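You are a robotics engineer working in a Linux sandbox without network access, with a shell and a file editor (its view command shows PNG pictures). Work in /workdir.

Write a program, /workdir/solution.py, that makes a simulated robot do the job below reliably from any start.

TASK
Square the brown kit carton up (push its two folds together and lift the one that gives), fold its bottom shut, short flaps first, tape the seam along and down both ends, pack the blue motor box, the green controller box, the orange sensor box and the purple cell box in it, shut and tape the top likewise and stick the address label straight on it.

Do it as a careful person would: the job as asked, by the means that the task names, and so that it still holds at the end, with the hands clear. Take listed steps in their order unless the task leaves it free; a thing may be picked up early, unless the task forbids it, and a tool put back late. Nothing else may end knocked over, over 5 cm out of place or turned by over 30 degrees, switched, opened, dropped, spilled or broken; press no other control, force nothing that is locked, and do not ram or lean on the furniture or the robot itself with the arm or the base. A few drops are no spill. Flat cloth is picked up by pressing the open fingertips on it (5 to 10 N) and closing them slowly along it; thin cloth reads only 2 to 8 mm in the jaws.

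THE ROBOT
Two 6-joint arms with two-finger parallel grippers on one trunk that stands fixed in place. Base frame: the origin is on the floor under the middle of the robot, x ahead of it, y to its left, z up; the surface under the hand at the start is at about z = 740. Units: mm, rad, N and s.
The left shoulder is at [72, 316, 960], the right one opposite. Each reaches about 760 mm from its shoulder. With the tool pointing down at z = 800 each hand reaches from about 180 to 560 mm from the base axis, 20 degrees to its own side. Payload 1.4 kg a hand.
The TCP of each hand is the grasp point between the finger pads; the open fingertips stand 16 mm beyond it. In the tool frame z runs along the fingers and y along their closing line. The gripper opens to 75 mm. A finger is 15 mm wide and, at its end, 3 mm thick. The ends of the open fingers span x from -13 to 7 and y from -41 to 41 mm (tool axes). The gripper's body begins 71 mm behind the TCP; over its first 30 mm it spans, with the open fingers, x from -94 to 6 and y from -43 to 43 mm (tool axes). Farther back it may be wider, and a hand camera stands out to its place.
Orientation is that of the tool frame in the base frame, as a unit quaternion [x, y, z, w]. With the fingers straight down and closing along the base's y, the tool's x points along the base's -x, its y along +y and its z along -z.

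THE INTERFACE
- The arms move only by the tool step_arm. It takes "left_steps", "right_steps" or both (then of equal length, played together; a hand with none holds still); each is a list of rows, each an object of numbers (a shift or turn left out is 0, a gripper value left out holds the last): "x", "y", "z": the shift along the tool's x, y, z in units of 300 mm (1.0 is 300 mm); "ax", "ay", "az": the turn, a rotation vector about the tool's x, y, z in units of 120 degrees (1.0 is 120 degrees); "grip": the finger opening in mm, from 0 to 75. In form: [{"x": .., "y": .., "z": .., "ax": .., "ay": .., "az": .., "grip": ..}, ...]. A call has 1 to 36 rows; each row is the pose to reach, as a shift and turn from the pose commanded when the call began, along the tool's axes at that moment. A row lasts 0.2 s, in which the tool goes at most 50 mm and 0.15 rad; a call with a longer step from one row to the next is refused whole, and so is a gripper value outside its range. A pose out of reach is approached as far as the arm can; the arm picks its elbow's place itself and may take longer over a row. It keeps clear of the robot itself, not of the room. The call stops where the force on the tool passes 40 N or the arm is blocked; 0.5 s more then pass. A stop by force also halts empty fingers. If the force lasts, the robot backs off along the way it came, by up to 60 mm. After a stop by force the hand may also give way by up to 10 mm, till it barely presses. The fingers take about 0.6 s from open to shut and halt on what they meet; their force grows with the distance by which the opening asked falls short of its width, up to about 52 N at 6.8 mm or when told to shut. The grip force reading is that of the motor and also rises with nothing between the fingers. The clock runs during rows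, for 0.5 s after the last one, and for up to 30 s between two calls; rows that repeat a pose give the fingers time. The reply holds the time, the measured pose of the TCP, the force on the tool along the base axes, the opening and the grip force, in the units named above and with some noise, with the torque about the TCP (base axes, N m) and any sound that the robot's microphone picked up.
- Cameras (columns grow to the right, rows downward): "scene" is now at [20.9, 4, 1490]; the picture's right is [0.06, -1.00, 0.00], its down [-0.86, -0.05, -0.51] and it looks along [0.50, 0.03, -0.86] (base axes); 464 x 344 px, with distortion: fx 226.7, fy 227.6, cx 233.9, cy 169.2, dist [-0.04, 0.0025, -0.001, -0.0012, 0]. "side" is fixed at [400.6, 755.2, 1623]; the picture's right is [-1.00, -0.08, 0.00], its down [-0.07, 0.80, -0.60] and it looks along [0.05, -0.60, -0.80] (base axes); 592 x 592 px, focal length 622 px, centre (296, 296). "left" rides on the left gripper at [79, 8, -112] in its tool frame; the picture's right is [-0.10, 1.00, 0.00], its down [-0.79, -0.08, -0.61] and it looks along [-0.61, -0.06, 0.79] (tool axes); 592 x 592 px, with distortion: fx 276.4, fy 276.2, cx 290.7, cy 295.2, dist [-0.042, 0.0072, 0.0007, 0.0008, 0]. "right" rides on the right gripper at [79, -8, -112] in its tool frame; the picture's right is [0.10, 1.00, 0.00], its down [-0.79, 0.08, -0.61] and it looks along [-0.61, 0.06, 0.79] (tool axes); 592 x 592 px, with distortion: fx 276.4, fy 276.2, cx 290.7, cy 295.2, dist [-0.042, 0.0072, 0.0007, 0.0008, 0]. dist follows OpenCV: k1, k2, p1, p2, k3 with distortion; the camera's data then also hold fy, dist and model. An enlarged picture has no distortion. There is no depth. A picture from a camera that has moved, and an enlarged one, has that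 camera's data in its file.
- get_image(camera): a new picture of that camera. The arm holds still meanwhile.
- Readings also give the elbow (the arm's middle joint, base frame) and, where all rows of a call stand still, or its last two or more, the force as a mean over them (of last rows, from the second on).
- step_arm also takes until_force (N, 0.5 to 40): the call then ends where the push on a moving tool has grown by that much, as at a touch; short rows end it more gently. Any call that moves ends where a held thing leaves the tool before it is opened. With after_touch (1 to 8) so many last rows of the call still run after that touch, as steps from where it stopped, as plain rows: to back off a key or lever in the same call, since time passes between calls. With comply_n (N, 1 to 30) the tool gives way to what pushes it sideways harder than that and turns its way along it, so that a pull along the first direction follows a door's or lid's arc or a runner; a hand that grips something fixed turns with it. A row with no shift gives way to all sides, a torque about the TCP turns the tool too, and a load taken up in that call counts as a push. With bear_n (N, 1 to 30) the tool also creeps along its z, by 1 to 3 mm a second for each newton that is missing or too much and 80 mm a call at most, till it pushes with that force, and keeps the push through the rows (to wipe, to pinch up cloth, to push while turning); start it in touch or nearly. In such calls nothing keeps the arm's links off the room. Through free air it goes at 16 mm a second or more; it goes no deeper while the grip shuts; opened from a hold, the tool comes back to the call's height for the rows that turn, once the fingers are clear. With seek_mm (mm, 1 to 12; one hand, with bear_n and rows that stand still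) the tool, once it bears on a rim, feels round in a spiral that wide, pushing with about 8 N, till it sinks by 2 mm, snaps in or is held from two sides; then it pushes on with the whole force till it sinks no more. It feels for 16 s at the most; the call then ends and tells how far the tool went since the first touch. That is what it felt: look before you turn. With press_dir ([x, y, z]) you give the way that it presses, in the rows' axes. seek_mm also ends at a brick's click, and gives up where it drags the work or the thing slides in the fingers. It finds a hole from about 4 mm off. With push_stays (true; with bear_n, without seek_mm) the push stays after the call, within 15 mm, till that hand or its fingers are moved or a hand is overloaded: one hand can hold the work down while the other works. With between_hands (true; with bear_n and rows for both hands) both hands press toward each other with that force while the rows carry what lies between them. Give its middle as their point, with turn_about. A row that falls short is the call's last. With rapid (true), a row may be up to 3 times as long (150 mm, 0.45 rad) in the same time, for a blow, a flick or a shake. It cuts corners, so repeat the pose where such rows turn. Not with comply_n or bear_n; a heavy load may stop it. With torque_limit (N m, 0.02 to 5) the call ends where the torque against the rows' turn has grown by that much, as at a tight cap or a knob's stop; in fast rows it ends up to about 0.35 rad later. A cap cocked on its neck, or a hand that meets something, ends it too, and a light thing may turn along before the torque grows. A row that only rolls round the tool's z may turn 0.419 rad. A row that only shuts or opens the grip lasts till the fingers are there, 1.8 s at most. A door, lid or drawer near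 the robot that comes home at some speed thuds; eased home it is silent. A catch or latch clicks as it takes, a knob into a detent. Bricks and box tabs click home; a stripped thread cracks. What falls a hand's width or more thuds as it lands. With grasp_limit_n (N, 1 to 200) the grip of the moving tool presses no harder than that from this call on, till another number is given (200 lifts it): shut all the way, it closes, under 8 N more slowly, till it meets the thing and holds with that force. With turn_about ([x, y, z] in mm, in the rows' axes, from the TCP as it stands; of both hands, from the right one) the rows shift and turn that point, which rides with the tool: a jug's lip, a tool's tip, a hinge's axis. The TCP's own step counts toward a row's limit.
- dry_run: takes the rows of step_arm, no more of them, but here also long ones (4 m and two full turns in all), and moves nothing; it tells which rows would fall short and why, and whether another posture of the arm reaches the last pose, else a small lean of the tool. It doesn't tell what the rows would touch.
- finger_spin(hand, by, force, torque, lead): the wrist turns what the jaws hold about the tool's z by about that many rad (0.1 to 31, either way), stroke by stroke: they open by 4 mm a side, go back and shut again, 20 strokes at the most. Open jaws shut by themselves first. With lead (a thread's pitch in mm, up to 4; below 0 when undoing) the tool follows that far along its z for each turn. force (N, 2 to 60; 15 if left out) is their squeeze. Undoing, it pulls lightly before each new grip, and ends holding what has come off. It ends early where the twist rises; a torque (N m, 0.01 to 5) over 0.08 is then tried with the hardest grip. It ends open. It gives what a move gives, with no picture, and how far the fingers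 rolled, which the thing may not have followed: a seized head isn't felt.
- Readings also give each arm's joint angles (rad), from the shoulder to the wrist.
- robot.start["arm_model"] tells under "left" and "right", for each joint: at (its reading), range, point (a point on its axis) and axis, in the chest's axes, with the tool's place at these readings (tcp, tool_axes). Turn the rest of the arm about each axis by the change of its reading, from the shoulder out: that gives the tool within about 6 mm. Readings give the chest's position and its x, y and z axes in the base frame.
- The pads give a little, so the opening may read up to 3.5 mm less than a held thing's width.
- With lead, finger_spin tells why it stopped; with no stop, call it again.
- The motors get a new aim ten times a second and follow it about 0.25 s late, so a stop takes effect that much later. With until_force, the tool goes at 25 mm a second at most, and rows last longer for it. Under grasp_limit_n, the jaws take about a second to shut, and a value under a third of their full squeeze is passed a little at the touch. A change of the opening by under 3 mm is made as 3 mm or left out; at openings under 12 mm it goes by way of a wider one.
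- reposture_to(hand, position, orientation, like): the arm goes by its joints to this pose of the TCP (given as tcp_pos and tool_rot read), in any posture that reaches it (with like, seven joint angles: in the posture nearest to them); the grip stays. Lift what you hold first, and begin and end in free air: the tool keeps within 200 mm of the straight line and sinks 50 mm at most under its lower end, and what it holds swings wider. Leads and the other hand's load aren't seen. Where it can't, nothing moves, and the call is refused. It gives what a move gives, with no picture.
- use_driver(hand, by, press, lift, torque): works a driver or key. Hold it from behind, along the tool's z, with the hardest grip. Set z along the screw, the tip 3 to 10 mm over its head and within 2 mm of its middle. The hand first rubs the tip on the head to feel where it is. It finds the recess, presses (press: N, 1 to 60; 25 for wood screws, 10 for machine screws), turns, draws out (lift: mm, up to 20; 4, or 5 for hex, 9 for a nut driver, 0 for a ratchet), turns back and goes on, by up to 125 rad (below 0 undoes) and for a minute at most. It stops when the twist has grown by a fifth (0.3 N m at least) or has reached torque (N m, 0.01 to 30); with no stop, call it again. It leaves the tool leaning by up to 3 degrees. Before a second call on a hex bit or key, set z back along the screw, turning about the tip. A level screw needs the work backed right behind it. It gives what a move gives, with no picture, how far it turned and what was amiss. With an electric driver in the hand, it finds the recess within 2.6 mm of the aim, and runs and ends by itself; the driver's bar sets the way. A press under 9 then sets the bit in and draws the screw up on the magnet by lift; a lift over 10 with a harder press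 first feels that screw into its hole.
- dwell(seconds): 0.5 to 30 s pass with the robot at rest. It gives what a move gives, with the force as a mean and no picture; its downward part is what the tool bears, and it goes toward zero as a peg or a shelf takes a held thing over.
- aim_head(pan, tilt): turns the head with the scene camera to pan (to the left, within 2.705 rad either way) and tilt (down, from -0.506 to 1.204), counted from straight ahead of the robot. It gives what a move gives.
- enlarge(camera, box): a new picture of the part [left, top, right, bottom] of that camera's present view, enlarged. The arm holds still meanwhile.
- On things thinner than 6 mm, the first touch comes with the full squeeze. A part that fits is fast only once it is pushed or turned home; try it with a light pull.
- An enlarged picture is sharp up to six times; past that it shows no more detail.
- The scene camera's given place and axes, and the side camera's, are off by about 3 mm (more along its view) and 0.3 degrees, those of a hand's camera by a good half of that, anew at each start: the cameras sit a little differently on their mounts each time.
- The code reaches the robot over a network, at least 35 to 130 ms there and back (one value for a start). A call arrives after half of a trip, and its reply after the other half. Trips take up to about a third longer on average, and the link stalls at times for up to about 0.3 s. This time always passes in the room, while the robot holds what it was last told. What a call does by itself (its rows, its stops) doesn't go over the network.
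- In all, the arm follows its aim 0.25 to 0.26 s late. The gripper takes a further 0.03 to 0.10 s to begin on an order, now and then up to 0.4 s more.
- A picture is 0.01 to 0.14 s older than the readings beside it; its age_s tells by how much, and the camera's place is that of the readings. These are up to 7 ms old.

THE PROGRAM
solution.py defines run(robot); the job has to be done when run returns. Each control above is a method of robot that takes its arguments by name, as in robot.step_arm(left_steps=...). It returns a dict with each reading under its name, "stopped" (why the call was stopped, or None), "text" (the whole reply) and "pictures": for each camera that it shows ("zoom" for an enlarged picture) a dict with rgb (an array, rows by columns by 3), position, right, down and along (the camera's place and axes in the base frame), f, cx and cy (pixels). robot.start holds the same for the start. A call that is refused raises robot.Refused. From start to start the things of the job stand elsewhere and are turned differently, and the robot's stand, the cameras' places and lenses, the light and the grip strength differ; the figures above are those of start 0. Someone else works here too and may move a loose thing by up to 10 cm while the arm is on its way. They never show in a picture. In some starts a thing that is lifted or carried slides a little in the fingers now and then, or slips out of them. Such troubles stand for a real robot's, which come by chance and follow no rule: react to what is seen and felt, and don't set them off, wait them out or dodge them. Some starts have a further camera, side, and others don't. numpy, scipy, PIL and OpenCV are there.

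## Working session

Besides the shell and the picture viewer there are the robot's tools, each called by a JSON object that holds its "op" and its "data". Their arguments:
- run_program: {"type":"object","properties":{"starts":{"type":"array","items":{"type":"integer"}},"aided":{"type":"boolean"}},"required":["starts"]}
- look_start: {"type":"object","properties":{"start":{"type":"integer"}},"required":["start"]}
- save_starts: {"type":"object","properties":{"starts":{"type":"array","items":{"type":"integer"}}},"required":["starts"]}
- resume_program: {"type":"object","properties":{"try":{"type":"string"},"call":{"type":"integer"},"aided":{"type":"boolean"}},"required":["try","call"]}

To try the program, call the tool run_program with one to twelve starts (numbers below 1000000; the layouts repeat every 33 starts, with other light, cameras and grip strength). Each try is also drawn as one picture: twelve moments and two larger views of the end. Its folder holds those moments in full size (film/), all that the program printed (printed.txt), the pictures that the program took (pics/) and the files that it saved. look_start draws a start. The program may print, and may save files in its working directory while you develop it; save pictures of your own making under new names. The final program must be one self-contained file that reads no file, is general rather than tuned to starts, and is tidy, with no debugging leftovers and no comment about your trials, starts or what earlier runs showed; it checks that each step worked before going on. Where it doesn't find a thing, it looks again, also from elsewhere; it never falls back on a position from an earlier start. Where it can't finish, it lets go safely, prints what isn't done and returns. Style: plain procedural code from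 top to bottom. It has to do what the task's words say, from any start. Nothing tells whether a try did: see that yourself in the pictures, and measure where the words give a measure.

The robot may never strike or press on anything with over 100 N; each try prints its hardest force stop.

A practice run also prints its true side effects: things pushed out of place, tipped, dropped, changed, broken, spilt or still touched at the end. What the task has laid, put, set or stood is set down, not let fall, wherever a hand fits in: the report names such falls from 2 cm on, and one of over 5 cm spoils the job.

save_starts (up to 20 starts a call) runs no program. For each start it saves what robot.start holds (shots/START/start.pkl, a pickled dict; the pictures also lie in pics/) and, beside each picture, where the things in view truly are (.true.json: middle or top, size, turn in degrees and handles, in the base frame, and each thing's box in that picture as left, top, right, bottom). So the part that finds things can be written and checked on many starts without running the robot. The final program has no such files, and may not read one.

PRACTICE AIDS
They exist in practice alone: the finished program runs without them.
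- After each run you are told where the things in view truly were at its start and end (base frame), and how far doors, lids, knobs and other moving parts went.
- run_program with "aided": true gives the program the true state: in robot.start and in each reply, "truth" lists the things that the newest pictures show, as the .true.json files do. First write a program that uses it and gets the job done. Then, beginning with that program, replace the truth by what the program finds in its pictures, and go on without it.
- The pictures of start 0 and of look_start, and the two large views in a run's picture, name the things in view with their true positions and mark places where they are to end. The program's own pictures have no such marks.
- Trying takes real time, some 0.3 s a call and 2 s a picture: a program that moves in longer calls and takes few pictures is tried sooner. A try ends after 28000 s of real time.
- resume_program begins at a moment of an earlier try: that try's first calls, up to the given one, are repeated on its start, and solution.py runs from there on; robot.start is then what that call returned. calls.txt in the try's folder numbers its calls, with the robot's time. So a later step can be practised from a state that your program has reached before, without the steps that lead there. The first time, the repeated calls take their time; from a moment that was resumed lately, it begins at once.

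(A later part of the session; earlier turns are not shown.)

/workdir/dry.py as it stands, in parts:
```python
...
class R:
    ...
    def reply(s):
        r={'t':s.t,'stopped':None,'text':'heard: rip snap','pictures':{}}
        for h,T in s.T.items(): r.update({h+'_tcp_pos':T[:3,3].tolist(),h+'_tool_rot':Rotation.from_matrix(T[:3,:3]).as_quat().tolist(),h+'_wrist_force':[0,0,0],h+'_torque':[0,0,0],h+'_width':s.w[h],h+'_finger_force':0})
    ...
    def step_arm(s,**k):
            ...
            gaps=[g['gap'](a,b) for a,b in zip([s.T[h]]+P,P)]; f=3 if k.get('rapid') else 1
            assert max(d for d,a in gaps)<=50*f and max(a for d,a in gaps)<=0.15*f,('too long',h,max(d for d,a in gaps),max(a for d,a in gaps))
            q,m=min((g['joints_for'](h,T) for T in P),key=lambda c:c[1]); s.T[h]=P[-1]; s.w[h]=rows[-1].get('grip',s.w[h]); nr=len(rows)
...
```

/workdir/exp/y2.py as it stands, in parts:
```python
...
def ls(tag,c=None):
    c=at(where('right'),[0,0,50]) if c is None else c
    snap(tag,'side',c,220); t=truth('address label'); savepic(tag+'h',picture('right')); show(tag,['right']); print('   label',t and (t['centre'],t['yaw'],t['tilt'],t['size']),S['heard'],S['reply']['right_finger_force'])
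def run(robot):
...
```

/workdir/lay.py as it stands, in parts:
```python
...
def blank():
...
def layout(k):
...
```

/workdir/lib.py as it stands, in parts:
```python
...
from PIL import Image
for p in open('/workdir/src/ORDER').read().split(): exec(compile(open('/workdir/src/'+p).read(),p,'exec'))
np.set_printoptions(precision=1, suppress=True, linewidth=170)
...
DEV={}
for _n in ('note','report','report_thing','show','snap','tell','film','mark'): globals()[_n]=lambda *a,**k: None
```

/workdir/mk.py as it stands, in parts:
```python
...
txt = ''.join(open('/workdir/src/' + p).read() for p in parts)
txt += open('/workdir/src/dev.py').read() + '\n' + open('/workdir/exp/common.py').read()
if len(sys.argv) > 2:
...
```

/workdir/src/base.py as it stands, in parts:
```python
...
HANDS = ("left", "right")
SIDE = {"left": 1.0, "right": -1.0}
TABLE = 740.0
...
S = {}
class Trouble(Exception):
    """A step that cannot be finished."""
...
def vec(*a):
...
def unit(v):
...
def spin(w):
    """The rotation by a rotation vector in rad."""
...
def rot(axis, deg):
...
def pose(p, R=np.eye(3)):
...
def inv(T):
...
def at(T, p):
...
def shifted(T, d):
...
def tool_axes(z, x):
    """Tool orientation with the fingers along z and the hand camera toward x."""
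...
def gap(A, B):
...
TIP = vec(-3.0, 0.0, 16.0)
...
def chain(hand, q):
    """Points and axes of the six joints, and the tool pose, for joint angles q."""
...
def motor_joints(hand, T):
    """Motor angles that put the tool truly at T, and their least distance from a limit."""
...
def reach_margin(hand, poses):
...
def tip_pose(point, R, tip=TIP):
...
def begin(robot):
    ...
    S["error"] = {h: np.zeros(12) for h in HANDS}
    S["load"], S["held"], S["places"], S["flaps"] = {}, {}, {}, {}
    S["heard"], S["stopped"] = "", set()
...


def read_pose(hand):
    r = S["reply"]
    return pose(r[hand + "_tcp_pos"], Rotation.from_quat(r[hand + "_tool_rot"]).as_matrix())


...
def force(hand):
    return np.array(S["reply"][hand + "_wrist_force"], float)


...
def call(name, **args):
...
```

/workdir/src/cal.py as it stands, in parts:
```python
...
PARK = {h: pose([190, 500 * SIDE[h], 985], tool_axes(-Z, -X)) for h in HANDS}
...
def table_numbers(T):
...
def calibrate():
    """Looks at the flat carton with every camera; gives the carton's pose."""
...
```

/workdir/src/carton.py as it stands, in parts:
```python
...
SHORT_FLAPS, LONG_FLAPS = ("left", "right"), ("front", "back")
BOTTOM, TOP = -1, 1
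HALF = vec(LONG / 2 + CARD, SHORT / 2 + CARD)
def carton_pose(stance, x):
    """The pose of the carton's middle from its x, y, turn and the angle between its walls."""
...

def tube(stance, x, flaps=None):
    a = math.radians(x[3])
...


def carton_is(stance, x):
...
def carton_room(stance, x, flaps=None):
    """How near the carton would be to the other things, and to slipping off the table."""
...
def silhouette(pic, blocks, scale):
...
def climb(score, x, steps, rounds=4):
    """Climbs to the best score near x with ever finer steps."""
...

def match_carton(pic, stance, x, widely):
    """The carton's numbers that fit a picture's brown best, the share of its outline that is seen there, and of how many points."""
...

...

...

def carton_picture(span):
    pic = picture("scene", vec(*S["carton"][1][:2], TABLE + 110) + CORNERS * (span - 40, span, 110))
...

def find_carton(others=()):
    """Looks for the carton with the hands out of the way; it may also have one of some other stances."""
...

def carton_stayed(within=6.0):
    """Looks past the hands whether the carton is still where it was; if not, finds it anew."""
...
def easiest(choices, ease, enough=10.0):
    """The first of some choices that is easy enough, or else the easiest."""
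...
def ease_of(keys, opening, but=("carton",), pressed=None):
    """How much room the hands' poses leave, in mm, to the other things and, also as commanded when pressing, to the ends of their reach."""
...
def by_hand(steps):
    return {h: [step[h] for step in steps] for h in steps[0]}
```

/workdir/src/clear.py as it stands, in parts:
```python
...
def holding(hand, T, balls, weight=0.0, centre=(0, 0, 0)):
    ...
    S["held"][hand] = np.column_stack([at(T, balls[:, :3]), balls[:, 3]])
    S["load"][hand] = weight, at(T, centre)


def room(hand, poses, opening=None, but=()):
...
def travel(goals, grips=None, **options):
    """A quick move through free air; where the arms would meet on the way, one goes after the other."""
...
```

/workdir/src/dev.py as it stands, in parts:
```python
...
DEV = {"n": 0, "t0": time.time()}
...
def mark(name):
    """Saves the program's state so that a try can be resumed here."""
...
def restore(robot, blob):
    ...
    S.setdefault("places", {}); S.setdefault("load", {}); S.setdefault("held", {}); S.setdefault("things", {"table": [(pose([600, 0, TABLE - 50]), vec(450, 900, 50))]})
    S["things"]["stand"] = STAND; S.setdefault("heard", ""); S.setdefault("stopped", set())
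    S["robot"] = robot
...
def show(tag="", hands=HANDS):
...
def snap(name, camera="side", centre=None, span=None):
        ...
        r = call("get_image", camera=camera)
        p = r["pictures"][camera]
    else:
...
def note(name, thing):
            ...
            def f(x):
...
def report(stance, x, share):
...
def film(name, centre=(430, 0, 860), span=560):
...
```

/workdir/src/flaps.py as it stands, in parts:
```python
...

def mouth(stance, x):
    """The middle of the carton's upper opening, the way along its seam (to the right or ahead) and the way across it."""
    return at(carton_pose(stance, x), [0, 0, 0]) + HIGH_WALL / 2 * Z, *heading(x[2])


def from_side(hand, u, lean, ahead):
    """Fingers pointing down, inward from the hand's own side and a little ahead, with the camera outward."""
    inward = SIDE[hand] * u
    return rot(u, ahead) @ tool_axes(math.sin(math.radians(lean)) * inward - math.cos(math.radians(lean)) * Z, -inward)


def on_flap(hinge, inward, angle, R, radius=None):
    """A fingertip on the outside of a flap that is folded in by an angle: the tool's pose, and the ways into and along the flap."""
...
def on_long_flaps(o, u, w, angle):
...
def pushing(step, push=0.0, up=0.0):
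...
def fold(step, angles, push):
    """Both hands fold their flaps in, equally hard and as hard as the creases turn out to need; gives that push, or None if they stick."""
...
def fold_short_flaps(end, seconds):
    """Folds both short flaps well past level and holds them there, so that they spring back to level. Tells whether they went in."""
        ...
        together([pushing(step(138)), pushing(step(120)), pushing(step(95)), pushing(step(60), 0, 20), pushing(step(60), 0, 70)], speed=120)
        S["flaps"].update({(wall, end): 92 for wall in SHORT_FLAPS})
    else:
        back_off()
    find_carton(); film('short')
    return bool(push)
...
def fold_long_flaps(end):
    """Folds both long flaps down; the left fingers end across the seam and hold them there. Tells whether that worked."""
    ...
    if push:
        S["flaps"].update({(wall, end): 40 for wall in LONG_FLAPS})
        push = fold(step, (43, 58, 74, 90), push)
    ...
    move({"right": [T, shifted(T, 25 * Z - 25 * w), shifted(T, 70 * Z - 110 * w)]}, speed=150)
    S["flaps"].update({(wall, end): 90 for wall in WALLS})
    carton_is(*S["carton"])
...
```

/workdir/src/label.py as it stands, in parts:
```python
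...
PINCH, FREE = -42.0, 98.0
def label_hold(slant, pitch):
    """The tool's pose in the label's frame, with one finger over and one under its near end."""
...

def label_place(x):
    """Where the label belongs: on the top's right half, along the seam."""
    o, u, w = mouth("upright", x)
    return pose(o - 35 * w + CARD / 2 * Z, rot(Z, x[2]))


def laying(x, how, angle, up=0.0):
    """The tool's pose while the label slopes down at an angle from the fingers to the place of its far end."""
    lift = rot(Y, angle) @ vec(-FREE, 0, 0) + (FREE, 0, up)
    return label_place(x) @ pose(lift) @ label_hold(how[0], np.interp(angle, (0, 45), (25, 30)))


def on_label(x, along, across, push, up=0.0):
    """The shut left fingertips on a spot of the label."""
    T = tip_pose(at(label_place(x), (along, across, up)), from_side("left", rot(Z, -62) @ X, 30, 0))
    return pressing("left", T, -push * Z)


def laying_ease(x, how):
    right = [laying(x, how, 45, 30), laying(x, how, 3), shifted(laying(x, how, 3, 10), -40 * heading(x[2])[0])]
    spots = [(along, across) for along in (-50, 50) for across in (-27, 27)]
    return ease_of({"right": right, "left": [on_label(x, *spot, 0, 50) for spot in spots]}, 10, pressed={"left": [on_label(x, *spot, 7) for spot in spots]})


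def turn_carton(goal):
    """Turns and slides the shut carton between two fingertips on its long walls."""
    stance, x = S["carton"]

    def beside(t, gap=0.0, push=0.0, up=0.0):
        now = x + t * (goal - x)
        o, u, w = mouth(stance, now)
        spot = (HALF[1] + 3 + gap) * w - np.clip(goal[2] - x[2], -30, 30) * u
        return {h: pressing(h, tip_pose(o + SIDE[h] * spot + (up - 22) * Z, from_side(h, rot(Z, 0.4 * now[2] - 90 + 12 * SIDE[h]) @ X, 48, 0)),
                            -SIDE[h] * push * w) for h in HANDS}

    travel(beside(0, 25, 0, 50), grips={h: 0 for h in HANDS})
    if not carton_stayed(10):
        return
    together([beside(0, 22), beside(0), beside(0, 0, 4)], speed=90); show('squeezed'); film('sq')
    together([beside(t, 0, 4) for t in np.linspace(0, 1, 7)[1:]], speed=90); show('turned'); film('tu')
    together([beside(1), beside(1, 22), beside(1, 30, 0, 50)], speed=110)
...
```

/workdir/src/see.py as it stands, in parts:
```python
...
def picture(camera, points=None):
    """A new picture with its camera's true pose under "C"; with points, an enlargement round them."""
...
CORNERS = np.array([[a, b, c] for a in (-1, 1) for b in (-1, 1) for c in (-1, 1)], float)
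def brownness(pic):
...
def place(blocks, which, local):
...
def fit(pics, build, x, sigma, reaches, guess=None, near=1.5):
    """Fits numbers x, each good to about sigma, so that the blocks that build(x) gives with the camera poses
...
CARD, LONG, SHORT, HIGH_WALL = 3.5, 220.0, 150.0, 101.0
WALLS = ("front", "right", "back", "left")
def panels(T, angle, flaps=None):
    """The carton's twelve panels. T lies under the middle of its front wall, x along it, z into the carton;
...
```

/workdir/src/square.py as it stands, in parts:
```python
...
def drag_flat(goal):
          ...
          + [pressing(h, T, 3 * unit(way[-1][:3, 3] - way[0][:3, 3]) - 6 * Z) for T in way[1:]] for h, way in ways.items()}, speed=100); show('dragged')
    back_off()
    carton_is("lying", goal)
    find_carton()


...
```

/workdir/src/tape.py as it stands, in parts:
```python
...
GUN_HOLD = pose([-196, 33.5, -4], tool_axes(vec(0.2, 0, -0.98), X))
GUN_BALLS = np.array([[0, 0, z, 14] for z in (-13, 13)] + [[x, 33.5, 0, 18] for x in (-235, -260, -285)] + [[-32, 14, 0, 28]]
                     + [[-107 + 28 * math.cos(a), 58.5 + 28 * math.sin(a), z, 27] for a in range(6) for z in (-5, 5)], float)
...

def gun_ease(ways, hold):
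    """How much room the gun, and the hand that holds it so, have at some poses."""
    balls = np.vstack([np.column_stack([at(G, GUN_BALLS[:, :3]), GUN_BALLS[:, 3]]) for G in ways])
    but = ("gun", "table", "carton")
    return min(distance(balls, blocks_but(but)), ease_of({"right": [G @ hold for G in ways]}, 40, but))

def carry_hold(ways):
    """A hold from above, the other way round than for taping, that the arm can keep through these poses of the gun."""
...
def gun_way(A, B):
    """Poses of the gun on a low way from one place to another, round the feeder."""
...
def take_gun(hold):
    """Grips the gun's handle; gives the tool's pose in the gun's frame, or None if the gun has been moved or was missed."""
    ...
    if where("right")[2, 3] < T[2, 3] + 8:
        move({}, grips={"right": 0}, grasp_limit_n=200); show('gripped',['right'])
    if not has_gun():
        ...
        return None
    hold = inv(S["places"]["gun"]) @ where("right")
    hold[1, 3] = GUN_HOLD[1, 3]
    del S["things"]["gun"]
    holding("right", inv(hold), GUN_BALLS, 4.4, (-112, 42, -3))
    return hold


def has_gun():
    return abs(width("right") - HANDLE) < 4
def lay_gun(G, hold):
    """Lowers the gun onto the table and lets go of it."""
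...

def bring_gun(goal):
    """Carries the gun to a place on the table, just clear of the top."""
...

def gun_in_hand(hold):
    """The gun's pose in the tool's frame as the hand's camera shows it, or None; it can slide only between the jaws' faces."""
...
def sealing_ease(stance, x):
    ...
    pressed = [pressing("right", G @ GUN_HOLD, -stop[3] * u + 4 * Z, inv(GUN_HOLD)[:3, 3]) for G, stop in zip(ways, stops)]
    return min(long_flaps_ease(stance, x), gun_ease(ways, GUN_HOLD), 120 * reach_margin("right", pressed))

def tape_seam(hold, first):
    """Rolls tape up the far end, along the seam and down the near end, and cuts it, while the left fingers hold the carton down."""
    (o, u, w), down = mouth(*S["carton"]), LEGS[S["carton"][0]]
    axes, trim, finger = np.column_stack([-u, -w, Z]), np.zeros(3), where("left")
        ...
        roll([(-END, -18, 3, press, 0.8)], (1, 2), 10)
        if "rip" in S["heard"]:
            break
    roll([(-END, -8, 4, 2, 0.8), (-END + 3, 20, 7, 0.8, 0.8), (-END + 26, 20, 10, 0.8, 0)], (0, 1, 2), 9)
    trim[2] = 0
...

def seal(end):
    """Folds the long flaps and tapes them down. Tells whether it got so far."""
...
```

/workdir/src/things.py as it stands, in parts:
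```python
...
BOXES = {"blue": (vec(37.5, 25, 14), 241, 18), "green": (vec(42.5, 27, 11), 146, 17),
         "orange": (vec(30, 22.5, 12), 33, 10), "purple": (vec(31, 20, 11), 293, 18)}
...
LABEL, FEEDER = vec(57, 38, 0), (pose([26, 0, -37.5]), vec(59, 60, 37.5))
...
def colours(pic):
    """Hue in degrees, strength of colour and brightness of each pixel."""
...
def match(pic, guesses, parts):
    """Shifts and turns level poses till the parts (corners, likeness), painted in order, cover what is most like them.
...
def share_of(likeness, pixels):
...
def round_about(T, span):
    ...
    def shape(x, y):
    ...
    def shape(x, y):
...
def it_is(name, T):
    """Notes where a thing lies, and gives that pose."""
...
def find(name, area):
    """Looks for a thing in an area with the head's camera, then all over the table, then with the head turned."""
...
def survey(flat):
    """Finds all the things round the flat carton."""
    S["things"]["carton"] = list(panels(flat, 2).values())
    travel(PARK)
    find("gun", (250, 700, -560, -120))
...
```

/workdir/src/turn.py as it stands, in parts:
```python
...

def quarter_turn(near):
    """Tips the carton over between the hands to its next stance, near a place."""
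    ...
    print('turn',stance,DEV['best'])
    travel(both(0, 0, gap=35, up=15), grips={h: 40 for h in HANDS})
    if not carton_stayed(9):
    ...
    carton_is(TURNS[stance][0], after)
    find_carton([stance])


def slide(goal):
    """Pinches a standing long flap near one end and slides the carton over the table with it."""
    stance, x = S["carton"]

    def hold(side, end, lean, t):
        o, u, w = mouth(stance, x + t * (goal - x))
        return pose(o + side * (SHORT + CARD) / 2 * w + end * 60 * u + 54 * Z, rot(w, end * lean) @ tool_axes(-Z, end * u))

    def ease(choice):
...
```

```bash
cd /workdir; cp -r src src_bak1; python3 - <<'EOF'
def edit(name, *pairs):
    p='/workdir/src/'+name; s=open(p).read()
    for a,b in pairs:
        if isinstance(a,tuple):
            i=s.index(a[0]); j=s.index(a[1],i) if a[1] else len(s); s=s[:i]+b+s[j:]
        else:
            assert s.count(a)==1,(name,a,s.count(a)); s=s.replace(a,b)
    open(p,'w').write(s)
open('/workdir/ed.py','w').write('''def edit(name, *pairs):
    p='/workdir/src/'+name; s=open(p).read()
    for a,b in pairs:
        if isinstance(a,tuple):
            i=s.index(a[0]); j=s.index(a[1],i) if a[1] else len(s); s=s[:i]+b+s[j:]
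        else:
            assert s.count(a)==1,(name,a,s.count(a)); s=s.replace(a,b)
    open(p,'w').write(s)
''')
edit('base.py',('''    S["load"], S["held"], S["places"], S["flaps"] = {}, {}, {}, {}''','''    S["load"], S["held"], S["taken at"], S["places"], S["flaps"] = {}, {}, {}, {}, {}'''))
edit('clear.py',('''    S["load"][hand] = weight, at(T, centre)
''','''    S["load"][hand] = weight, at(T, centre)
    S["taken at"][hand] = where(hand)
'''))
edit('carton.py',
(('def match_carton','def carton_picture'),'''def match_carton(pic, stance, flaps, x, widely):
    """The carton's numbers that fit a picture's brown best, and the share of its outline that is seen there."""
    h, w = pic["rgb"].shape[:2]
    brown = np.clip((brownness(pic) - 0.055) / 0.015, -1, 1) * ~pic["hidden"]
    brown = cv2.resize(brown, (w // 2, h // 2), interpolation=cv2.INTER_AREA)

    def blocks(x):
        return list(tube(stance, x, flaps).values())

    def score(x):
        return brown[silhouette(pic, blocks(x), 2)].sum() if 1 < x[3] < 136 else -1e9

    starts = [np.array(x, float)]
    if widely:
        starts += [x + vec(a, b, c, 0) for a in (-70, 70) for b in (-70, 70) for c in (-40, 0, 40)]
    x = max((climb(score, s, (16, 16, 8, 0 if flaps else 12), 3) for s in starts), key=lambda c: c[1])[0]
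    x, [(good, count)] = fit([pic], lambda x: ([pic["C"]], blocks(x)), x, (10, 10, 5, 1 if flaps else 8), (8, 5, 3, 3), near=2.3)
    return x, good / max(1, count)


'''),
(('def find_carton','def carton_stayed'),'''def find_carton(stances=(), folds=()):
    """Looks for the carton with the hands out of the way; it may also have one of some other stances, or its flaps folded otherwise."""
    travel(PARK)
    stance, x = S["carton"]
    shapes = [(stance, S["flaps"])] + [(other, S["flaps"]) for other in stances] + [(stance, {**S["flaps"], **fold}) for fold in folds]
    for tilt, span in ((None, 230), (0.95, 400), (1.15, 400)):
        if tilt:
            call("aim_head", pan=0.0, tilt=tilt)
            picture("scene")
        pic = carton_picture(span)
        found = [(*match_carton(pic, *shapes[0], x, span > 230), *shapes[0])]
        if found[0][1] < 0.75:
            found += [(*match_carton(pic, *shape, x, True), *shape) for shape in shapes]
        seen, share, standing, flaps = max(found, key=lambda f: f[1])
        report(standing, seen, share)
        if share > 0.6:
            S["flaps"] = flaps
            return carton_is(standing, seen)
    raise Trouble("I can't find the carton")


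def folded(walls, end, angle):
    return {(wall, end): angle for wall in walls}


'''),
('''def tube(stance, x, flaps=None):''','''def mouth(stance, x):
    """The middle of the carton's upper opening, the way along its seam (to the right or ahead) and the way across it."""
    return carton_pose(stance, x)[:3, 3] + HIGH_WALL / 2 * Z, *heading(x[2])


def heading(yaw):
    u = rot(Z, yaw) @ X
    return u, np.cross(Z, u)


def tube(stance, x, flaps=None):'''),
('''    return {h: [step[h] for step in steps] for h in steps[0]}
''','''    return {h: [step[h] for step in steps] for h in steps[0]}


def together(steps, **options):
    return move(by_hand(steps), **options)


def back_off(hands=HANDS):
    """Takes the hands off whatever they press on, back along the fingers and up."""
    now = {h: where(h) for h in hands}
    move(now, speed=120)
    for h, T in now.items():
        away = [shifted(T, d) for d in (45 * Z - 35 * T[:3, 2], 25 * Z - 25 * T[:3, 2], 30 * Z, -30 * T[:3, 2], 0 * Z)]
        now[h] = easiest(away, lambda T: reach_margin(h, [T]), 0.02)[1]
    move(now, speed=120)
'''))
edit('things.py',('''    S["things"]["carton"] = list(panels(flat, 2).values())
''','''    carton_is("lying", [*table_numbers(flat @ pose([SHORT / 2, 0, 0])), 2])
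'''))
edit('flaps.py',(('def mouth','def on_flap'),''))
open('/workdir/src/square.py','w').write('''

# ---------------------------------------------------------------- sliding the carton with the fingertips

EDGE = vec(6, 0, 16)
OTHER = {"left": "right", "right": "left"}


def leaning(u, inward, ahead=0.0):
    """Fingers down, leaning along u and closing along it, with the camera toward the robot."""
    return rot(u, ahead) @ tool_axes(math.tan(math.radians(inward)) * u - Z, np.cross(u, Z))


def from_side(hand, u, lean, ahead):
    """Fingers pointing down, inward from the hand's own side and a little ahead, with the camera outward."""
    inward = SIDE[hand] * u
    return rot(u, ahead) @ tool_axes(math.sin(math.radians(lean)) * inward - math.cos(math.radians(lean)) * Z, -inward)


def foot_of(x):
    """The spot under the middle of the lying carton's lowest wall, and the way along that wall."""
    u = heading(x[2])[0]
    return vec(x[0], x[1], TABLE) - SHORT / 2 * math.cos(math.radians(x[3])) * u, u


def tip_on_carton(hand, stance, x, ahead, lean, across):
    """A fingertip's pose on top of the flat carton, or else on a wall at the hand's own side, and the way that it presses."""
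    o, u = foot_of(x)
    s, w = SIDE[hand], np.cross(Z, u)
    if stance == "lying" and x[3] < 45:
        return tip_pose(o + (10 + across) * w + (20 - 90 * s) * u + (10 - 2 * s) * Z, leaning(u, s * (10 + lean), ahead)), -Z
    if stance == "lying":
        return tip_pose(o - s * (HALF[0] + 2) * u + 16 * Z, leaning(u, s * (35 + lean / 2), ahead)), s * u
    spot = vec(x[0], x[1], TABLE + (95 if stance == "bottom up" else 80)) + s * (HALF[1] + 2) * w
    return tip_pose(spot, from_side(hand, heading(0.4 * x[2] - 90 + 12 * s)[0], 48 + lean / 2, ahead)), -s * w


def slide_with_tips(goal):
    """Slides and turns the carton on the table with a fingertip of each hand on it."""
    stance, x = S["carton"]

    def on(hand, how, t, gap=0.0, up=0.0, push=0.0, pull=0.0):
        (T, into), (after, _) = (tip_on_carton(hand, stance, x + k * (goal - x), *how) for k in (t, t + 0.1))
        way = after[:3, 3] - T[:3, 3]
        return pressing(hand, shifted(T, up * Z - gap * into), push * into + pull * way / (np.linalg.norm(way) + 1))

    def ease(hand, how):
        keys = [on(hand, how, t, *off) for t in (0, 1) for off in ((15, 0), (22, 50))] + [on(hand, how, 0.5)]
        return ease_of({hand: keys}, 0, ("carton", "table"), {hand: [on(hand, how, t, 0, 0, 6, 3) for t in (0, 1)]})

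    holds = [(ahead, lean, across) for lean in (0, 15, 28) for ahead in (0, 15, 30, -12) for across in (-40, 0, 32)]
    chosen = {h: easiest(holds, lambda how: ease(h, how), 8) for h in HANDS}
    print('tips',stance,x,goal,chosen)
    if min(score for score, _ in chosen.values()) < -20:
        raise Trouble("the carton is out of the hands' reach")

    def both(*step):
        return {h: on(h, chosen[h][1], *step) for h in HANDS}

    travel(both(0, 22, 50), grips={h: 0 for h in HANDS})
    if not carton_stayed(12):
        return
    pull = 3 if x[3] < 45 else 1.5 if ("front", TOP) in S["flaps"] else 0.5
    together([both(0, 15), both(0, -2), both(0, 0, 0, 6)] + [both(t, 0, 0, 6, pull) for t in (0.05, 0.25, 0.5, 0.75, 1)], speed=100); show('slid'); film('slid')
    now = {h: where(h) for h in HANDS}
    move({h: [T, shifted(T, both(1, 15)[h][:3, 3] - both(1)[h][:3, 3])] for h, T in now.items()}, speed=120)
    back_off()
    carton_is(stance, goal)
    find_carton()


def slide_till(ease, places):
    """Slides the carton with the fingertips to the first of some places where a step is easy, if it isn't where it stands."""
    stance, x = S["carton"]
    carton_is(stance, x - vec(0, 0, 180 * round((x[2] - places[0][2]) / 180), 0))

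    def easy(x):
        return min(carton_room(stance, x), ease(x))

    if easy(S["carton"][1]) > 8:
        return
    best, goal = easiest([vec(*place, x[3]) for place in places], easy, 16)
    print('slide till',x,goal,best)
    for _ in range(4):
        if easy(S["carton"][1]) > min(5, best - 6):
            return
        slide_with_tips(vec(*goal[:3], S["carton"][1][3]))
    if easy(S["carton"][1]) < -30:
        raise Trouble("I can't slide the carton to where I can work on it")


# ---------------------------------------------------------------- squaring the carton up

def fold_poses(x, hand, height=8.0):
    """For the hand that swings a short wall up: the other hand's pose as a stop at the foot, its own at an angle of the wall, and the way to its side."""
    o, u = foot_of(x)
    out, ahead = -SIDE[hand] * u, np.clip((x[0] - 445) / 2.5, 0, 25)

    def arc(angle, hinge=o + (LONG / 2 + 2) * out + height * Z):
        swung = math.cos(math.radians(angle)) * out + math.sin(math.radians(angle)) * Z
        return tip_pose(hinge + SHORT * swung - min(5, angle / 2.4) * Z, leaning(u, 35 * SIDE[hand], ahead))

    return tip_pose(o - 118 * out, leaning(u, -35 * SIDE[hand], ahead)), arc, out


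def swinging(x):
    """The hand that has to swing the walls toward the square, and the angle at which its wall stands."""
    return ("left", 180 - x[3]) if x[3] > 90 else ("right", x[3] * (x[3] > 8))


def squaring_ease(x):
    hand, start = swinging(x)
    stop, arc, out = fold_poses(x, hand)
    first = shifted(arc(start), 8 * out)
    keys = {OTHER[hand]: [shifted(stop, 90 * Z), stop, shifted(stop, 120 * Z - 100 * out)], hand: [shifted(first, 60 * Z), first, arc(98), arc(140)]}
    pressed = {OTHER[hand]: [pressing(OTHER[hand], stop, 16 * out - 23 * Z)],
               hand: [pressing(hand, arc(start), -np.interp(start, (5, 25), (32, 11)) * out), pressing(hand, arc(140), -2 * out - 12 * Z)]}
    return ease_of(keys, 0, ("carton", "table"), pressed)


def swing_walls(over, height):
    """Pushes the two folds together, lifts the one that gives and takes it over past the square, so that the carton stays up.
    Tells whether the finger stayed on the fold."""
    x = S["carton"][1]
    hand, start = swinging(x)
    other = OTHER[hand]
    stop, arc, out = fold_poses(x, hand, 2 if start else height)
    first = shifted(arc(start), (14 if start else 6) * out)
    travel({other: shifted(stop, 90 * Z), hand: shifted(first, 60 * Z)}, grips={h: 0 for h in HANDS})
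    if not carton_stayed(4):
        return False
    move({other: [shifted(stop, 15 * Z), shifted(stop, -5 * Z)], hand: [shifted(first, 15 * Z), first]}, speed=90)
    settle({hand: first}, 0.8)
    lag = (S["aim"][hand][:3, 3] - first[:3, 3]) * Z
    stop = tip_pose(at(where(other), TIP), stop[:3, :3])
    move({other: pressing(other, stop, -20 * Z), hand: pressing(hand, shifted(arc(start), lag - 8 * out), (-1 if start else -3) * out)}, speed=70)
    hinge = at(where(hand), TIP) - at(arc(start, 0 * Z), TIP)
    show('touch'); print('start',start,'hinge',(hinge-foot_of(x)[0])@out,hinge[2],'stop',(at(stop,TIP)-foot_of(x)[0])@out,at(stop,TIP)[2])

    def both(angle, push):
        T = arc(angle, hinge)
        return {other: pressing(other, stop, push / 2 * out - (12 + push / 3) * Z), hand: pressing(hand, T, push * unit(at(stop, TIP) - at(T, TIP)))}

    for steps in (((0, 30), (4.5, 32)), ((8, 28), (13, 18), (25, 11)), ((45, 7), (70, 6), (92, 5))):
        steps = [step for step in steps if step[0] >= start]
        stopped = steps and together([both(*step) for step in steps], speed=90)
        show(f'arc{steps[-1:]}',[hand])
        if stopped or (steps and not start and steps[-1][1] > 10 and (at(where(hand), TIP) - at(S["aim"][hand], TIP)) @ out < steps[-1][1]):
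            back_off()
            find_carton()
            return False
    hinge = at(where(hand), TIP) - at(arc(91, 0 * Z), TIP)
    move({other: pressing(other, stop, 3 * out - 10 * Z), hand: [pressing(hand, arc(98, hinge), -a * out - b * Z) for a, b in ((4.5, 4), (3, 14))]}, speed=70)
    stop = where(other)
    move({other: [stop, shifted(stop, 30 * Z - 20 * out), shifted(stop, 120 * Z - 100 * out)]}, speed=150)
    move({hand: [pressing(hand, arc(angle, hinge), -2 * out - 12 * Z) for angle in (110, 121, over)]}, speed=70); show('over',[hand]); film('over')
    call("dwell", seconds=6)
    move({hand: [arc(over, hinge)] + [shifted(arc(angle, hinge), 6 * Z) for angle in (120, 105, 90)]}, speed=80)
    back_off([hand])
    carton_is("lying", [*foot_of(x)[0][:2], x[2], 90])
    find_carton()
    return True


def square_up():
    over = 133.0
    for height in (8, 8, 5, 8, 11, 5, 8, 11):
        x = S["carton"][1]
        middle = foot_of(x * (0, 0, 0, 1) + (0, 0, -90, 0))[0][1]
        places = [(a, b - middle, yaw) for a in (445, 425, 465, 405, 485) for b in range(-40, 121, 10) for yaw in (-90, -80, -100, -70)]
        slide_till(squaring_ease, sorted(places, key=lambda p: abs(p[0] - 445) + abs(p[1] + middle - 10) + 3 * abs(p[2] + 90)))
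        hand = swinging(S["carton"][1])[0]
        whole = swing_walls(over, height)
        angle = S["carton"][1][3]
        if abs(angle - 90) < 4.5:
            return
        if whole and abs(angle - 90) < 25:
            over = np.clip(over + SIDE[hand] * (angle - 90), 122, 146)
    if abs(angle - 90) > 10:
        raise Trouble("the carton doesn't stay square")
''')
edit('turn.py',
(('def quarter_turn','    travel(both(0, 0, gap=35'),'''def quarter_turn():
    """Tips the carton over between the hands to its next stance."""
    stance, x = S["carton"]
    spots = {"lying": [(-32, 10), (-32, 30)], "bottom up": [(30, 33)], "on end": [(31, 28), (31, 10)]}[stance]
    best = -1000, None, None
    for dx, dy, share, spot in itertools.product((0, -20, 25, 50), (0, -25, 25), (0.3, 0.8), spots):
        goal = vec(420 + dx, dy)
        score, both, after = plan_turn(stance, x, goal, share * bearing(goal), spot)
        if score - 0.04 * math.hypot(dx, dy) > best[0]:
            best = score - 0.04 * math.hypot(dx, dy), both, after; DEV['best']=(round(score),DEV['info'],after,spot)
    score, both, after = best
    print('turn',stance,x,score>-500 and DEV['best'])
    yaw = TURNS[stance][1]
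    middle = easiest([vec(a, b, yaw + 180 * round((x[2] - yaw) / 180), x[3]) for a in (445, 425) for b in (0, -20, 20)], lambda x: carton_room(stance, x), 25)[1]
    if both is None or (score < 0 and np.abs(middle - x).max() > 25):
        return slide_with_tips(middle)
'''),
('''    find_carton([stance])
''','''    find_carton([stance])


def tip_over(stance):
    for _ in range(9):
        if S["carton"][0] == stance:
            return
        quarter_turn()
        mark(S["carton"][0].replace(' ','_'))
    raise Trouble("I can't turn the carton over")
'''))
edit('flaps.py',
('''        S["flaps"].update({(wall, end): 92 for wall in SHORT_FLAPS})
    else:
        back_off()
    find_carton(); film('short')''','''        S["flaps"].update(folded(SHORT_FLAPS, end, 92))
    else:
        back_off()
    find_carton(folds=[] if push else [folded(SHORT_FLAPS, end, 45)]); film('short')'''),
('''        S["flaps"].update({(wall, end): 40 for wall in LONG_FLAPS})''','''        S["flaps"].update(folded(LONG_FLAPS, end, 45))'''),
('''        back_off()
        return False
    T = where("right")''','''        back_off()
        find_carton(folds=[folded(LONG_FLAPS, end, angle) for angle in (0, 20, 45)])
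        return False
    T = where("right")'''),
('''    S["flaps"].update({(wall, end): 90 for wall in WALLS})''','''    S["flaps"].update(folded(WALLS, end, 90))'''))
edit('tape.py',
('''def gun_ease(ways, hold):
    """How much room the gun, and the hand that holds it so, have at some poses."""
    balls = np.vstack([np.column_stack([at(G, GUN_BALLS[:, :3]), GUN_BALLS[:, 3]]) for G in ways])
    but = ("gun", "table", "carton")
''','''def gun_ease(ways, hold, but="easel"):
    """How much room the gun, and the hand that holds it so, have at some poses."""
    balls = np.vstack([np.column_stack([at(G, GUN_BALLS[:, :3]), GUN_BALLS[:, 3]]) for G in ways])
    but = ("gun", "table", but)
'''),
('gun_ease(ways, GUN_HOLD), 120 *','gun_ease(ways, GUN_HOLD, "carton"), 120 *'),
('''    hold = inv(S["places"]["gun"]) @ where("right")
''','''    S.setdefault("home", S["places"]["gun"])
    hold = inv(S["places"]["gun"]) @ where("right")
'''),
(('def bring_gun','def gun_in_hand'),'''def bring_gun(place):
    """Carries the gun, just clear of the top, to the place that a function gives."""
    for _ in range(6):
        goal = place()
        score, way = gun_way(S["places"]["gun"], goal); print('gun to',table_numbers(goal),score)
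        hold = take_gun(carry_hold(way)[1])
        if hold is None:
            continue
        move({"right": [G @ hold for G in way]}, speed=130)
        lay_gun(goal, hold)
        if look_closely("right", "gun") < 18:
            return
    raise Trouble("I can't move the tape gun")


def gun_home():
    """Where the gun was taken from, or as near to that as other things now allow."""
    shifts = sorted(itertools.product(range(-24, 25, 12), repeat=2), key=np.linalg.norm)
    return easiest([shifted(S["home"], (a, b, 0)) for a, b in shifts], lambda G: carry_hold([G])[0], 8)[1]


'''),
('''    """Rolls tape up the far end, along the seam and down the near end, and cuts it, while the left fingers hold the carton down."""''',
'''    """Rolls tape up the far end, along the seam and down the near end, and cuts it, while the left fingers hold the carton down.
    Gives the hold on the gun, and whether the tape was heard to unroll at the far end."""'''),
('''        if "rip" in S["heard"]:
            break
''','''        caught = "rip" in S["heard"]
        if caught:
            break
'''),
('''    return hold


def seal(end):''','''    return hold, caught


def seal(end):'''),
(('def seal(end)',None),'''def lift_gun():
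    """Takes the gun up for taping; gives the hold on it and how it was first seen in the hand."""
    for _ in range(6):
        if gun_ease([S["places"]["gun"], shifted(S["places"]["gun"], 60 * Z)], GUN_HOLD) < -5:
            bring_gun(gun_rest)
        hold = take_gun(GUN_HOLD)
        if hold is None:
            continue
        first = gun_in_hand(hold)
        move({"right": shifted(S["places"]["gun"] @ hold, 70 * Z)}, speed=100)
        if has_gun():
            return hold, first
        lay_gun(S["places"]["gun"], hold)
        look_closely("right", "gun")
    raise Trouble("I can't take the tape gun")


def seal(end):
    """Folds the long flaps and tapes them down. Tells whether they stay down with the tape over both ends."""
    stance = S["carton"][0]
    for _ in range(4):
        bring_carton(lambda x: sealing_ease(stance, x), (430, 415, 445, 400, 460), (-22, -28, -15))
        travel(pushing(on_long_flaps(*mouth(*S["carton"]), -28), 0, 40), grips={"left": 0, "right": 70})
        if carton_stayed():
            break
    if not fold_long_flaps(end):
        return False
    mark('long%d' % end)
    hold, caught = tape_seam(*lift_gun())
    rest = S["places"]["gun"]
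    back_off(["left"])
    travel({"left": PARK["left"], "right": shifted(rest @ hold, 70 * Z)})
    lay_gun(rest, hold)
    find_carton(folds=[folded(LONG_FLAPS, end, 45)])
    return caught and S["flaps"]["front", end] == 90


def shut(end):
    """Folds an end shut, short flaps first, and tapes it. Short flaps that stand in the long ones' way are folded again for longer."""
    for seconds in (10, 16, 24, 30, 30):
        if S["flaps"].get(("front", end), 0) < 30:
            if not fold_short_flaps(end, seconds):
                continue
            mark('short%d' % end)
        if seal(end):
            return
    raise Trouble("the flaps don't stay shut")
'''))
edit('label.py',(('def label_place',None),'''def label_place(x):
    """Where the label belongs: on the top's right half, along the seam."""
    o, u, w = mouth("upright", x)
    return pose(o - 33 * w + CARD / 2 * Z, rot(Z, x[2]))


def laying(x, slant, angle, up=0.0):
    """The tool's pose while the label slopes down at an angle from the fingers to the place of its far end."""
    return label_place(x) @ pose(rot(Y, angle) @ vec(-FREE, 0, 0) + (FREE, 0, up)) @ label_hold(slant, 30)


def on_label(hand, x, along, up, push=0.0):
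    """A hand's fingertips on the label's middle line; the right ones lie across it."""
    P = label_place(x)
    R = leaning(-P[:3, 1], 0, 30) if hand == "right" else from_side("left", heading(-62)[0], 30, 0)
    return pressing(hand, tip_pose(at(P, (along, 0, up)), R, EDGE), -push * Z, EDGE)


def laying_ease(x, slant):
    right = [laying(x, slant, 45, 35), laying(x, slant, 4), shifted(laying(x, slant, 4, 40), -70 * heading(x[2])[0]), on_label("right", x, 52, 40)]
    pressed = {"left": [on_label("left", x, 25, 0, 7)], "right": [on_label("right", x, along, 0, 8) for along in (-52, 52)]}
    return ease_of({"right": right, "left": [on_label("left", x, 25, 50)]}, 10, pressed=pressed)


def label_seen(T):
    """The label's pose near a pose as the head's camera shows it, and the share of it that is white."""
    pic = picture("scene", at(T, CORNERS * (110, 100, 20)))
    _, strength, light = colours(pic)
    free = ~pic["hidden"] | (light > np.percentile(light, 90))
    white = np.clip((0.07 - strength) / 0.03, -1, 1) * np.clip(light / np.percentile(light, 97) * 3 - 1, 0, 1) - 0.4
    seen, paper = match(pic, [T], [(CORNERS * LABEL, white * free)])
    note('label',(pic,T)); print(f"[{DEV['n']}] label seen",table_numbers(inv(T)@seen),share_of(white, paper)+0.4)
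    return seen, share_of(white, paper) + 0.4


def take_label(how):
    """Pinches the label's near end and peels it off the feeder; tells whether the feeder is empty then."""
    L = S["places"]["label"]

    def hold(back, up=0.0):
        return L @ pose([-back, 0, up]) @ label_hold(*how)

    travel({**PARK, "right": hold(40, 40)}, grips={"right": 30})
    seen = see_label(picture("scene", at(L, CORNERS * (150, 150, 40))), round_about(L, 170)); print('label before', seen is not None and table_numbers(inv(L)@seen))
    if seen is None or gap(seen, L)[0] > 10:
        if gap(find("label", round_about(L, 250)), L)[0] > 10:
            return False
        travel({"right": hold(40, 40)})
    move({"right": hold(30)}, speed=100)
    settle({"right": hold(30)}, 1.0)
    move({"right": shifted(S["aim"]["right"], 30 * L[:3, 0])}, speed=80)
    settle({"right": hold(0)})
    move({}, grips={"right": 0}, grasp_limit_n=20); show('pinched', ['right'])
    move({"right": hold(20, 10)}, speed=50)
    move({"right": hold(40, 90)}, speed=70)
    travel({"right": laying(S["carton"][1], how[0], 45, 35)}, hold=1)
    if see_label(picture("scene", at(L, CORNERS * (150, 150, 40))), round_about(L, 170)) is None:
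        return True
    find("label", round_about(L, 250))
    return False


def lay_label(slant):
    """Sets the label's far end down, lowers the rest after it, lets go of it and presses it on all along."""
    if not carton_stayed(5):
        slide = S["carton"][1] - vec(0, 0, 180 * round((S["carton"][1][2] - 35) / 180), 0)
        carton_is("upright", slide)
        travel({"right": laying(slide, slant, 45, 35)})
    x = S["carton"][1]
    move({"right": laying(x, slant, 45, 8)}, speed=70)
    settle({"right": laying(x, slant, 45, 8)}); label_seen(label_place(x) @ pose([11, 0, 47], rot(Y, 43)))
    lag = S["aim"]["right"][:3, 3] - laying(x, slant, 45, 8)[:3, 3]
    move({"right": [shifted(laying(x, slant, angle), lag) for angle in (43, 35, 25, 15, 8, 4)]}, speed=60); show('laid',['right'])
    travel({"left": on_label("left", x, 25, 50)}, grips={"left": 0})
    move({"left": [on_label("left", x, 25, 8), on_label("left", x, 25, 0, 6)]}, speed=70)
    move({}, grips={"right": 8})
    T, u = S["aim"]["right"], heading(x[2])[0]
    move({"right": [shifted(T, -32 * u), shifted(T, 40 * Z - 70 * u)]}, speed=50); film('laid',label_place(x)[:3,3],300)
    back_off(["left"])
    travel({"left": PARK["left"], "right": on_label("right", x, 52, 40)}, grips={"right": 40})
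    move({"right": [on_label("right", x, along, *dab) for along in np.linspace(52, -52, 9) for dab in ((12, 0), (0, 0), (0, 8), (0, 8), (0, 0), (12, 0))]}, speed=120)
    back_off(["right"])


def stick_label():
    holds = [(slant, pitch) for pitch in (25, 33, 41, 49) for slant in (15, 30, 0)]
    places = [(a, b, yaw) for yaw in (32, 42, 52, 62) for a in (420, 400, 440) for b in (20, -10, 50)]
    for _ in range(5):
        score, how = easiest(holds, pinch_ease, 6); print('pinch',how,score)
        if score < -30:
            raise Trouble("the label is out of reach")
        slide_till(lambda x: laying_ease(x, how[0]), places); mark('faced')
        if take_label(how):
            break
    else:
        raise Trouble("I can't take the label")
    lay_label(how[0])
    find_carton()
    P = label_place(S["carton"][1])
    seen, share = label_seen(P)
    if share < 0.5 or gap(seen, P)[0] > 25 or gap(seen, P)[1] > 0.15:
        raise Trouble("the label doesn't lie straight on the top")
'''))
open('/workdir/src/main.py','w').write('''

# ---------------------------------------------------------------- the job

def get_ready():
    survey(calibrate()); mark('surveyed')
    bring_gun(gun_rest)
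    find_carton()


def put_gun_back():
    find("label", round_about(S["places"]["label"], 250))
    bring_gun(gun_home)


def let_go():
    """Sets down what a hand holds where it took it, and takes the hands out of the way."""
    for hand in ("right", "left"):
        try:
            back_off([hand])
            if hand in S["held"]:
                T = S["taken at"][hand]
                travel({hand: shifted(T, 60 * Z)})
                move({hand: T}, speed=70)
                del S["held"][hand], S["load"][hand]
                move({}, grips={hand: 75})
                move({hand: shifted(T, 60 * Z)})
            travel({hand: PARK[hand]})
        except (Trouble, S["robot"].Refused) as trouble:
            print(f"The {hand} hand stays where it is: {trouble}.")


STEPS = (("find the things and make room", get_ready),
         ("square the carton up", square_up),
         ("stand it bottom up", lambda: tip_over("bottom up")),
         ("fold and tape its bottom", lambda: shut(BOTTOM)),
         ("stand it upright", lambda: tip_over("upright")),
         ("pack the four boxes", pack),
         ("fold and tape its top", lambda: shut(TOP)),
         ("put the tape gun back", put_gun_back),
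         ("stick the label on", stick_label))


def work(first=0):
    for k, (_, step) in list(enumerate(STEPS))[first:]:
        try:
            step(); mark(f'step{k}')
        except (Trouble, S["robot"].Refused) as trouble:
            print(f"I have to stop: {trouble}. Not done: {'; '.join(words for words, _ in STEPS[k:])}."); trace()
            return let_go()
    print("The carton is packed, taped and labelled.")
''')
edit('dev.py',('S.setdefault("heard", "")','S.setdefault("heard", ""); S.setdefault("taken at", {})'))
open('/workdir/src/dev.py','a').write('''

def trace():
    import traceback
    print(traceback.format_exc()[-900:])
''')
EOF
sed -i 's/label.py/label.py main.py/' src/ORDER; cat src/ORDER; sed -i "s/'film','mark')/'film','mark','tipsnap','trace')/" lib.py
cat > dry_all.py <<'EOF'
"""dry_all.py k...: the whole job after the survey on an ideal robot."""
from lay import *
import time, traceback, builtins
class R:
    class Refused(Exception): pass
    def __init__(s): s.T={h:chain(h,motor_joints(h,PARK[h])[0])[2] for h in HANDS}; s.w={h:75. for h in s.T}; s.t=0; s.start=s.reply()
    def reply(s):
        r={'t':s.t,'stopped':None,'text':'heard: rip snap','pictures':{}}
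        for h,T in s.T.items(): r.update({h+'_tcp_pos':T[:3,3].tolist(),h+'_tool_rot':Rotation.from_matrix(T[:3,:3]).as_quat().tolist(),h+'_wrist_force':[0,0,0],h+'_torque':[0,0,0],h+'_width':s.w[h],h+'_finger_force':0})
        return r
    def held(s,h):
        p=s.T[h][:3,3]; P=S['places']
        for n,(half,*_) in BOXES.items():
            if n in S['things'] and np.linalg.norm(P[n][:3,3]-p)<55: return 2*half[1]-1
        return 22 if p[2]<800 else 3
    def step_arm(s,**k):
        DEV['n']+=1
        for h in s.T:
            rows=k.get(h+'_steps')
            if not rows: continue
            P=[s.T[h]@pose(np.array([r['x'],r['y'],r['z']])*300,spin(np.array([r['ax'],r['ay'],r['az']])*math.radians(120))) for r in rows]
            gaps=[gap(a,b) for a,b in zip([s.T[h]]+P,P)]; f=3 if k.get('rapid') else 1
            if not(max(d for d,a in gaps)<=50*f and max(a for d,a in gaps)<=0.15*f): raise s.Refused(str(('too long',h,max(d for d,a in gaps),max(a for d,a in gaps))))
            s.T[h]=P[-1]; s.w[h]=rows[-1].get('grip',s.w[h]); nr=len(rows)
            if s.w[h]==0 and 'grasp_limit_n' in k: s.w[h]=s.held(h)
        s.t+=0.2*nr+0.5
        return s.reply()
    def __getattr__(s,name): return lambda **k: s.reply()
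_where=where
def where(h):
    return S['ideal'].get(h,_where(h)) if 'ideal' in S else _where(h)
_pressing,_move=pressing,move
PR={}
def pressing(h,T,push,point=TIP):
    A=_pressing(h,T,push,point); PR[A.tobytes()]=T; return A
def move(paths,**k):
    out=_move(paths,**k)
    for h in paths: S['ideal'][h]=PR.get(S['aim'][h].tobytes(),S['aim'][h]) if not isinstance(paths[h],np.ndarray) and False else PR.get(np.asarray(paths[h]).reshape(-1,4,4)[-1].tobytes(),S['aim'][h])
    return out
settle=picture=lambda *a,**k: None
find_carton=lambda *a,**k: travel(PARK)
carton_stayed=lambda *a:True; look_closely=lambda *a:0; gun_in_hand=lambda h:None; find=lambda n,a:it_is(n,S['places'][n])
see_label=lambda *a:None; label_seen=lambda T:(T,1); truth=lambda *a:{}
def trace(): builtins.print('   ',[(f.name,f.lineno) for f in traceback.extract_tb(sys.exc_info()[2])][1:])
def print(*a):
    if isinstance(a[0],str) and (a[0].startswith('[') or a[0] in ('tip','start','label before')) or not isinstance(a[0],str): return
    builtins.print('  ',*[round(x,1) if isinstance(x,float) else x for x in a])
for k in map(int,sys.argv[1:]):
    t=time.time(); S.clear(); DEV['n']=0; blank(); r=R(); begin(r); keep={n:S[n] for n in ('reply','aim')}; T=layout(k); S.update(keep); S['ideal']={}
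    carton_is("lying", [*table_numbers(T @ pose([SHORT / 2, 0, 0])), 2]); builtins.print('== layout',k)
    STEPS=(('gun',lambda:bring_gun(gun_rest)),)+STEPS[1:]
    work(); builtins.print('   sim %.0f s, calls %d, real %.0f'%(r.t,DEV['n'],time.time()-t),flush=True)
EOF
timeout 500 python3 dry_all.py 12 0 2>&1 | cut -c1-220
```

```text
base.py clear.py see.py cal.py carton.py things.py square.py turn.py flaps.py tape.py pack.py label.py main.py
== layout 12
Traceback (most recent call last):
  File "/workdir/dry_all.py", line 52, in <module>
    work(); builtins.print('   sim %.0f s, calls %d, real %.0f'%(r.t,DEV['n'],time.time()-t),flush=True)
    ~~~~^^
  File "main.py", line 47, in work
  File "main.py", line 6, in get_ready
    ims=[cv2.resize(np.ascontiguousarray(i),(size,int(size*i.shape[0]/i.shape[1])),interpolation=cv2.INTER_AREA) for i in ims]
           ^^^^^^^^^^^
  File "cal.py", line 106, in calibrate
KeyError: 'left'
```

```bash
cd /workdir; sed -i 's|^from lay import \*$|exec(open("/workdir/lib.py").read()); exec(open("/workdir/lay.py").read().replace("from lib import *",""))|' dry_all.py; timeout 500 python3 dry_all.py 12 0 2>&1 | cut -c1-220
```

```text
== layout 12
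   gun to [ 434.2 -426.6   60. ] 9.2
   turn lying [479.  34. -90.  90.] (35, ({'left': (27, 108), 'right': (27, 108)}, np.int64(78), 12), array([420.,   0., -90.,  90.]), (-32, 30))
   bring [420.   0. -90.  90.] [430.   0. -22.  90.] 25.0
   slide [420.   0. -90.  90.] [430.   0. -22.  90.] left [-1, -1, 40] 25.0
   turn bottom up [430.   0. -22.  90.] (34, ({'left': (102, 27), 'right': (114, 27)}, np.int64(-75), 12), array([420.,   0.,   0.,  90.]), (30, 33))
   turn on end [420.   0.   0.  90.] (35, ({'left': (114, 33), 'right': (114, 33)}, np.int64(-78), 12), array([420.,   0.,   0.,  90.]), (31, 10))
   bring [ 420.    0. -180.   90.] [ 400.    0. -105.   90.] 13.1
   slide [ 420.    0. -180.   90.] [ 400.    0. -105.   90.] right [-1, 1, 40] 25.0
   pick blue 180 0 0 12.0
   pick green 180 0 0 6.0
   pick orange 180 -8 0 7.2
   pick purple 180 -16 0 5.7
   bring [ 400.    0. -105.   90.] [430.   0. -22.  90.] 25.0
   slide [ 400.    0. -105.   90.] [430.   0. -22.  90.] left [-1, -1, 40] 25.0
   gun to [ 617.5 -345.5    0. ] 9.2
   pinch (15, 25) 25.0
   slide till [430.   0. -22.  90.] [420.  20.  32.  90.] 25.0
   tips upright [430.   0. -22.  90.] [420.  20.  32.  90.] {'left': (np.float64(25.0), (0, 0, -40)), 'right': (np.float64(25.0), (0, 0, -40))}
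   The carton is packed, taped and labelled.
   sim 494 s, calls 257, real 19
== layout 0
   gun to [ 427.7 -347.3   72. ] 10.2
   slide till [442.4  36.6 -75.    2. ] [445. -25. -90.   2.] 20.1
   turn lying [423. 109. -75.  90.] (34, ({'left': (27, 108), 'right': (33, 108)}, np.int64(75), 12), array([420.,   0., -90.,  90.]), (-32, 30))
   bring [420.   0. -90.  90.] [430.   0. -22.  90.] 25.0
   slide [420.   0. -90.  90.] [430.   0. -22.  90.] left [-1, -1, 40] 25.0
   turn bottom up [430.   0. -22.  90.] (34, ({'left': (102, 27), 'right': (114, 27)}, np.int64(-75), 12), array([420.,   0.,   0.,  90.]), (30, 33))
   turn on end [420.   0.   0.  90.] (35, ({'left': (114, 33), 'right': (114, 33)}, np.int64(-78), 12), array([420.,   0.,   0.,  90.]), (31, 10))
   bring [ 420.    0. -180.   90.] [ 400.    0. -105.   90.] 13.1
   slide [ 420.    0. -180.   90.] [ 400.    0. -105.   90.] right [-1, 1, 40] 25.0
   pick blue 180 0 0 12.0
   pick green 180 0 0 6.0
   pick orange 180 -8 0 7.2
   pick purple 180 -16 0 5.7
   bring [ 400.    0. -105.   90.] [430.   0. -22.  90.] 25.0
   slide [ 400.    0. -105.   90.] [430.   0. -22.  90.] left [-1, -1, 40] 25.0
   gun to [ 649.9 -297.5   -6.4] 10.2
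   pinch (15, 25) 25.0
   slide till [430.   0. -22.  90.] [420.  20.  32.  90.] 25.0
   tips upright [430.   0. -22.  90.] [420.  20.  32.  90.] {'left': (np.float64(25.0), (0, 0, -40)), 'right': (np.float64(25.0), (0, 0, -40))}
   The carton is packed, taped and labelled.
   sim 492 s, calls 255, real 22
```

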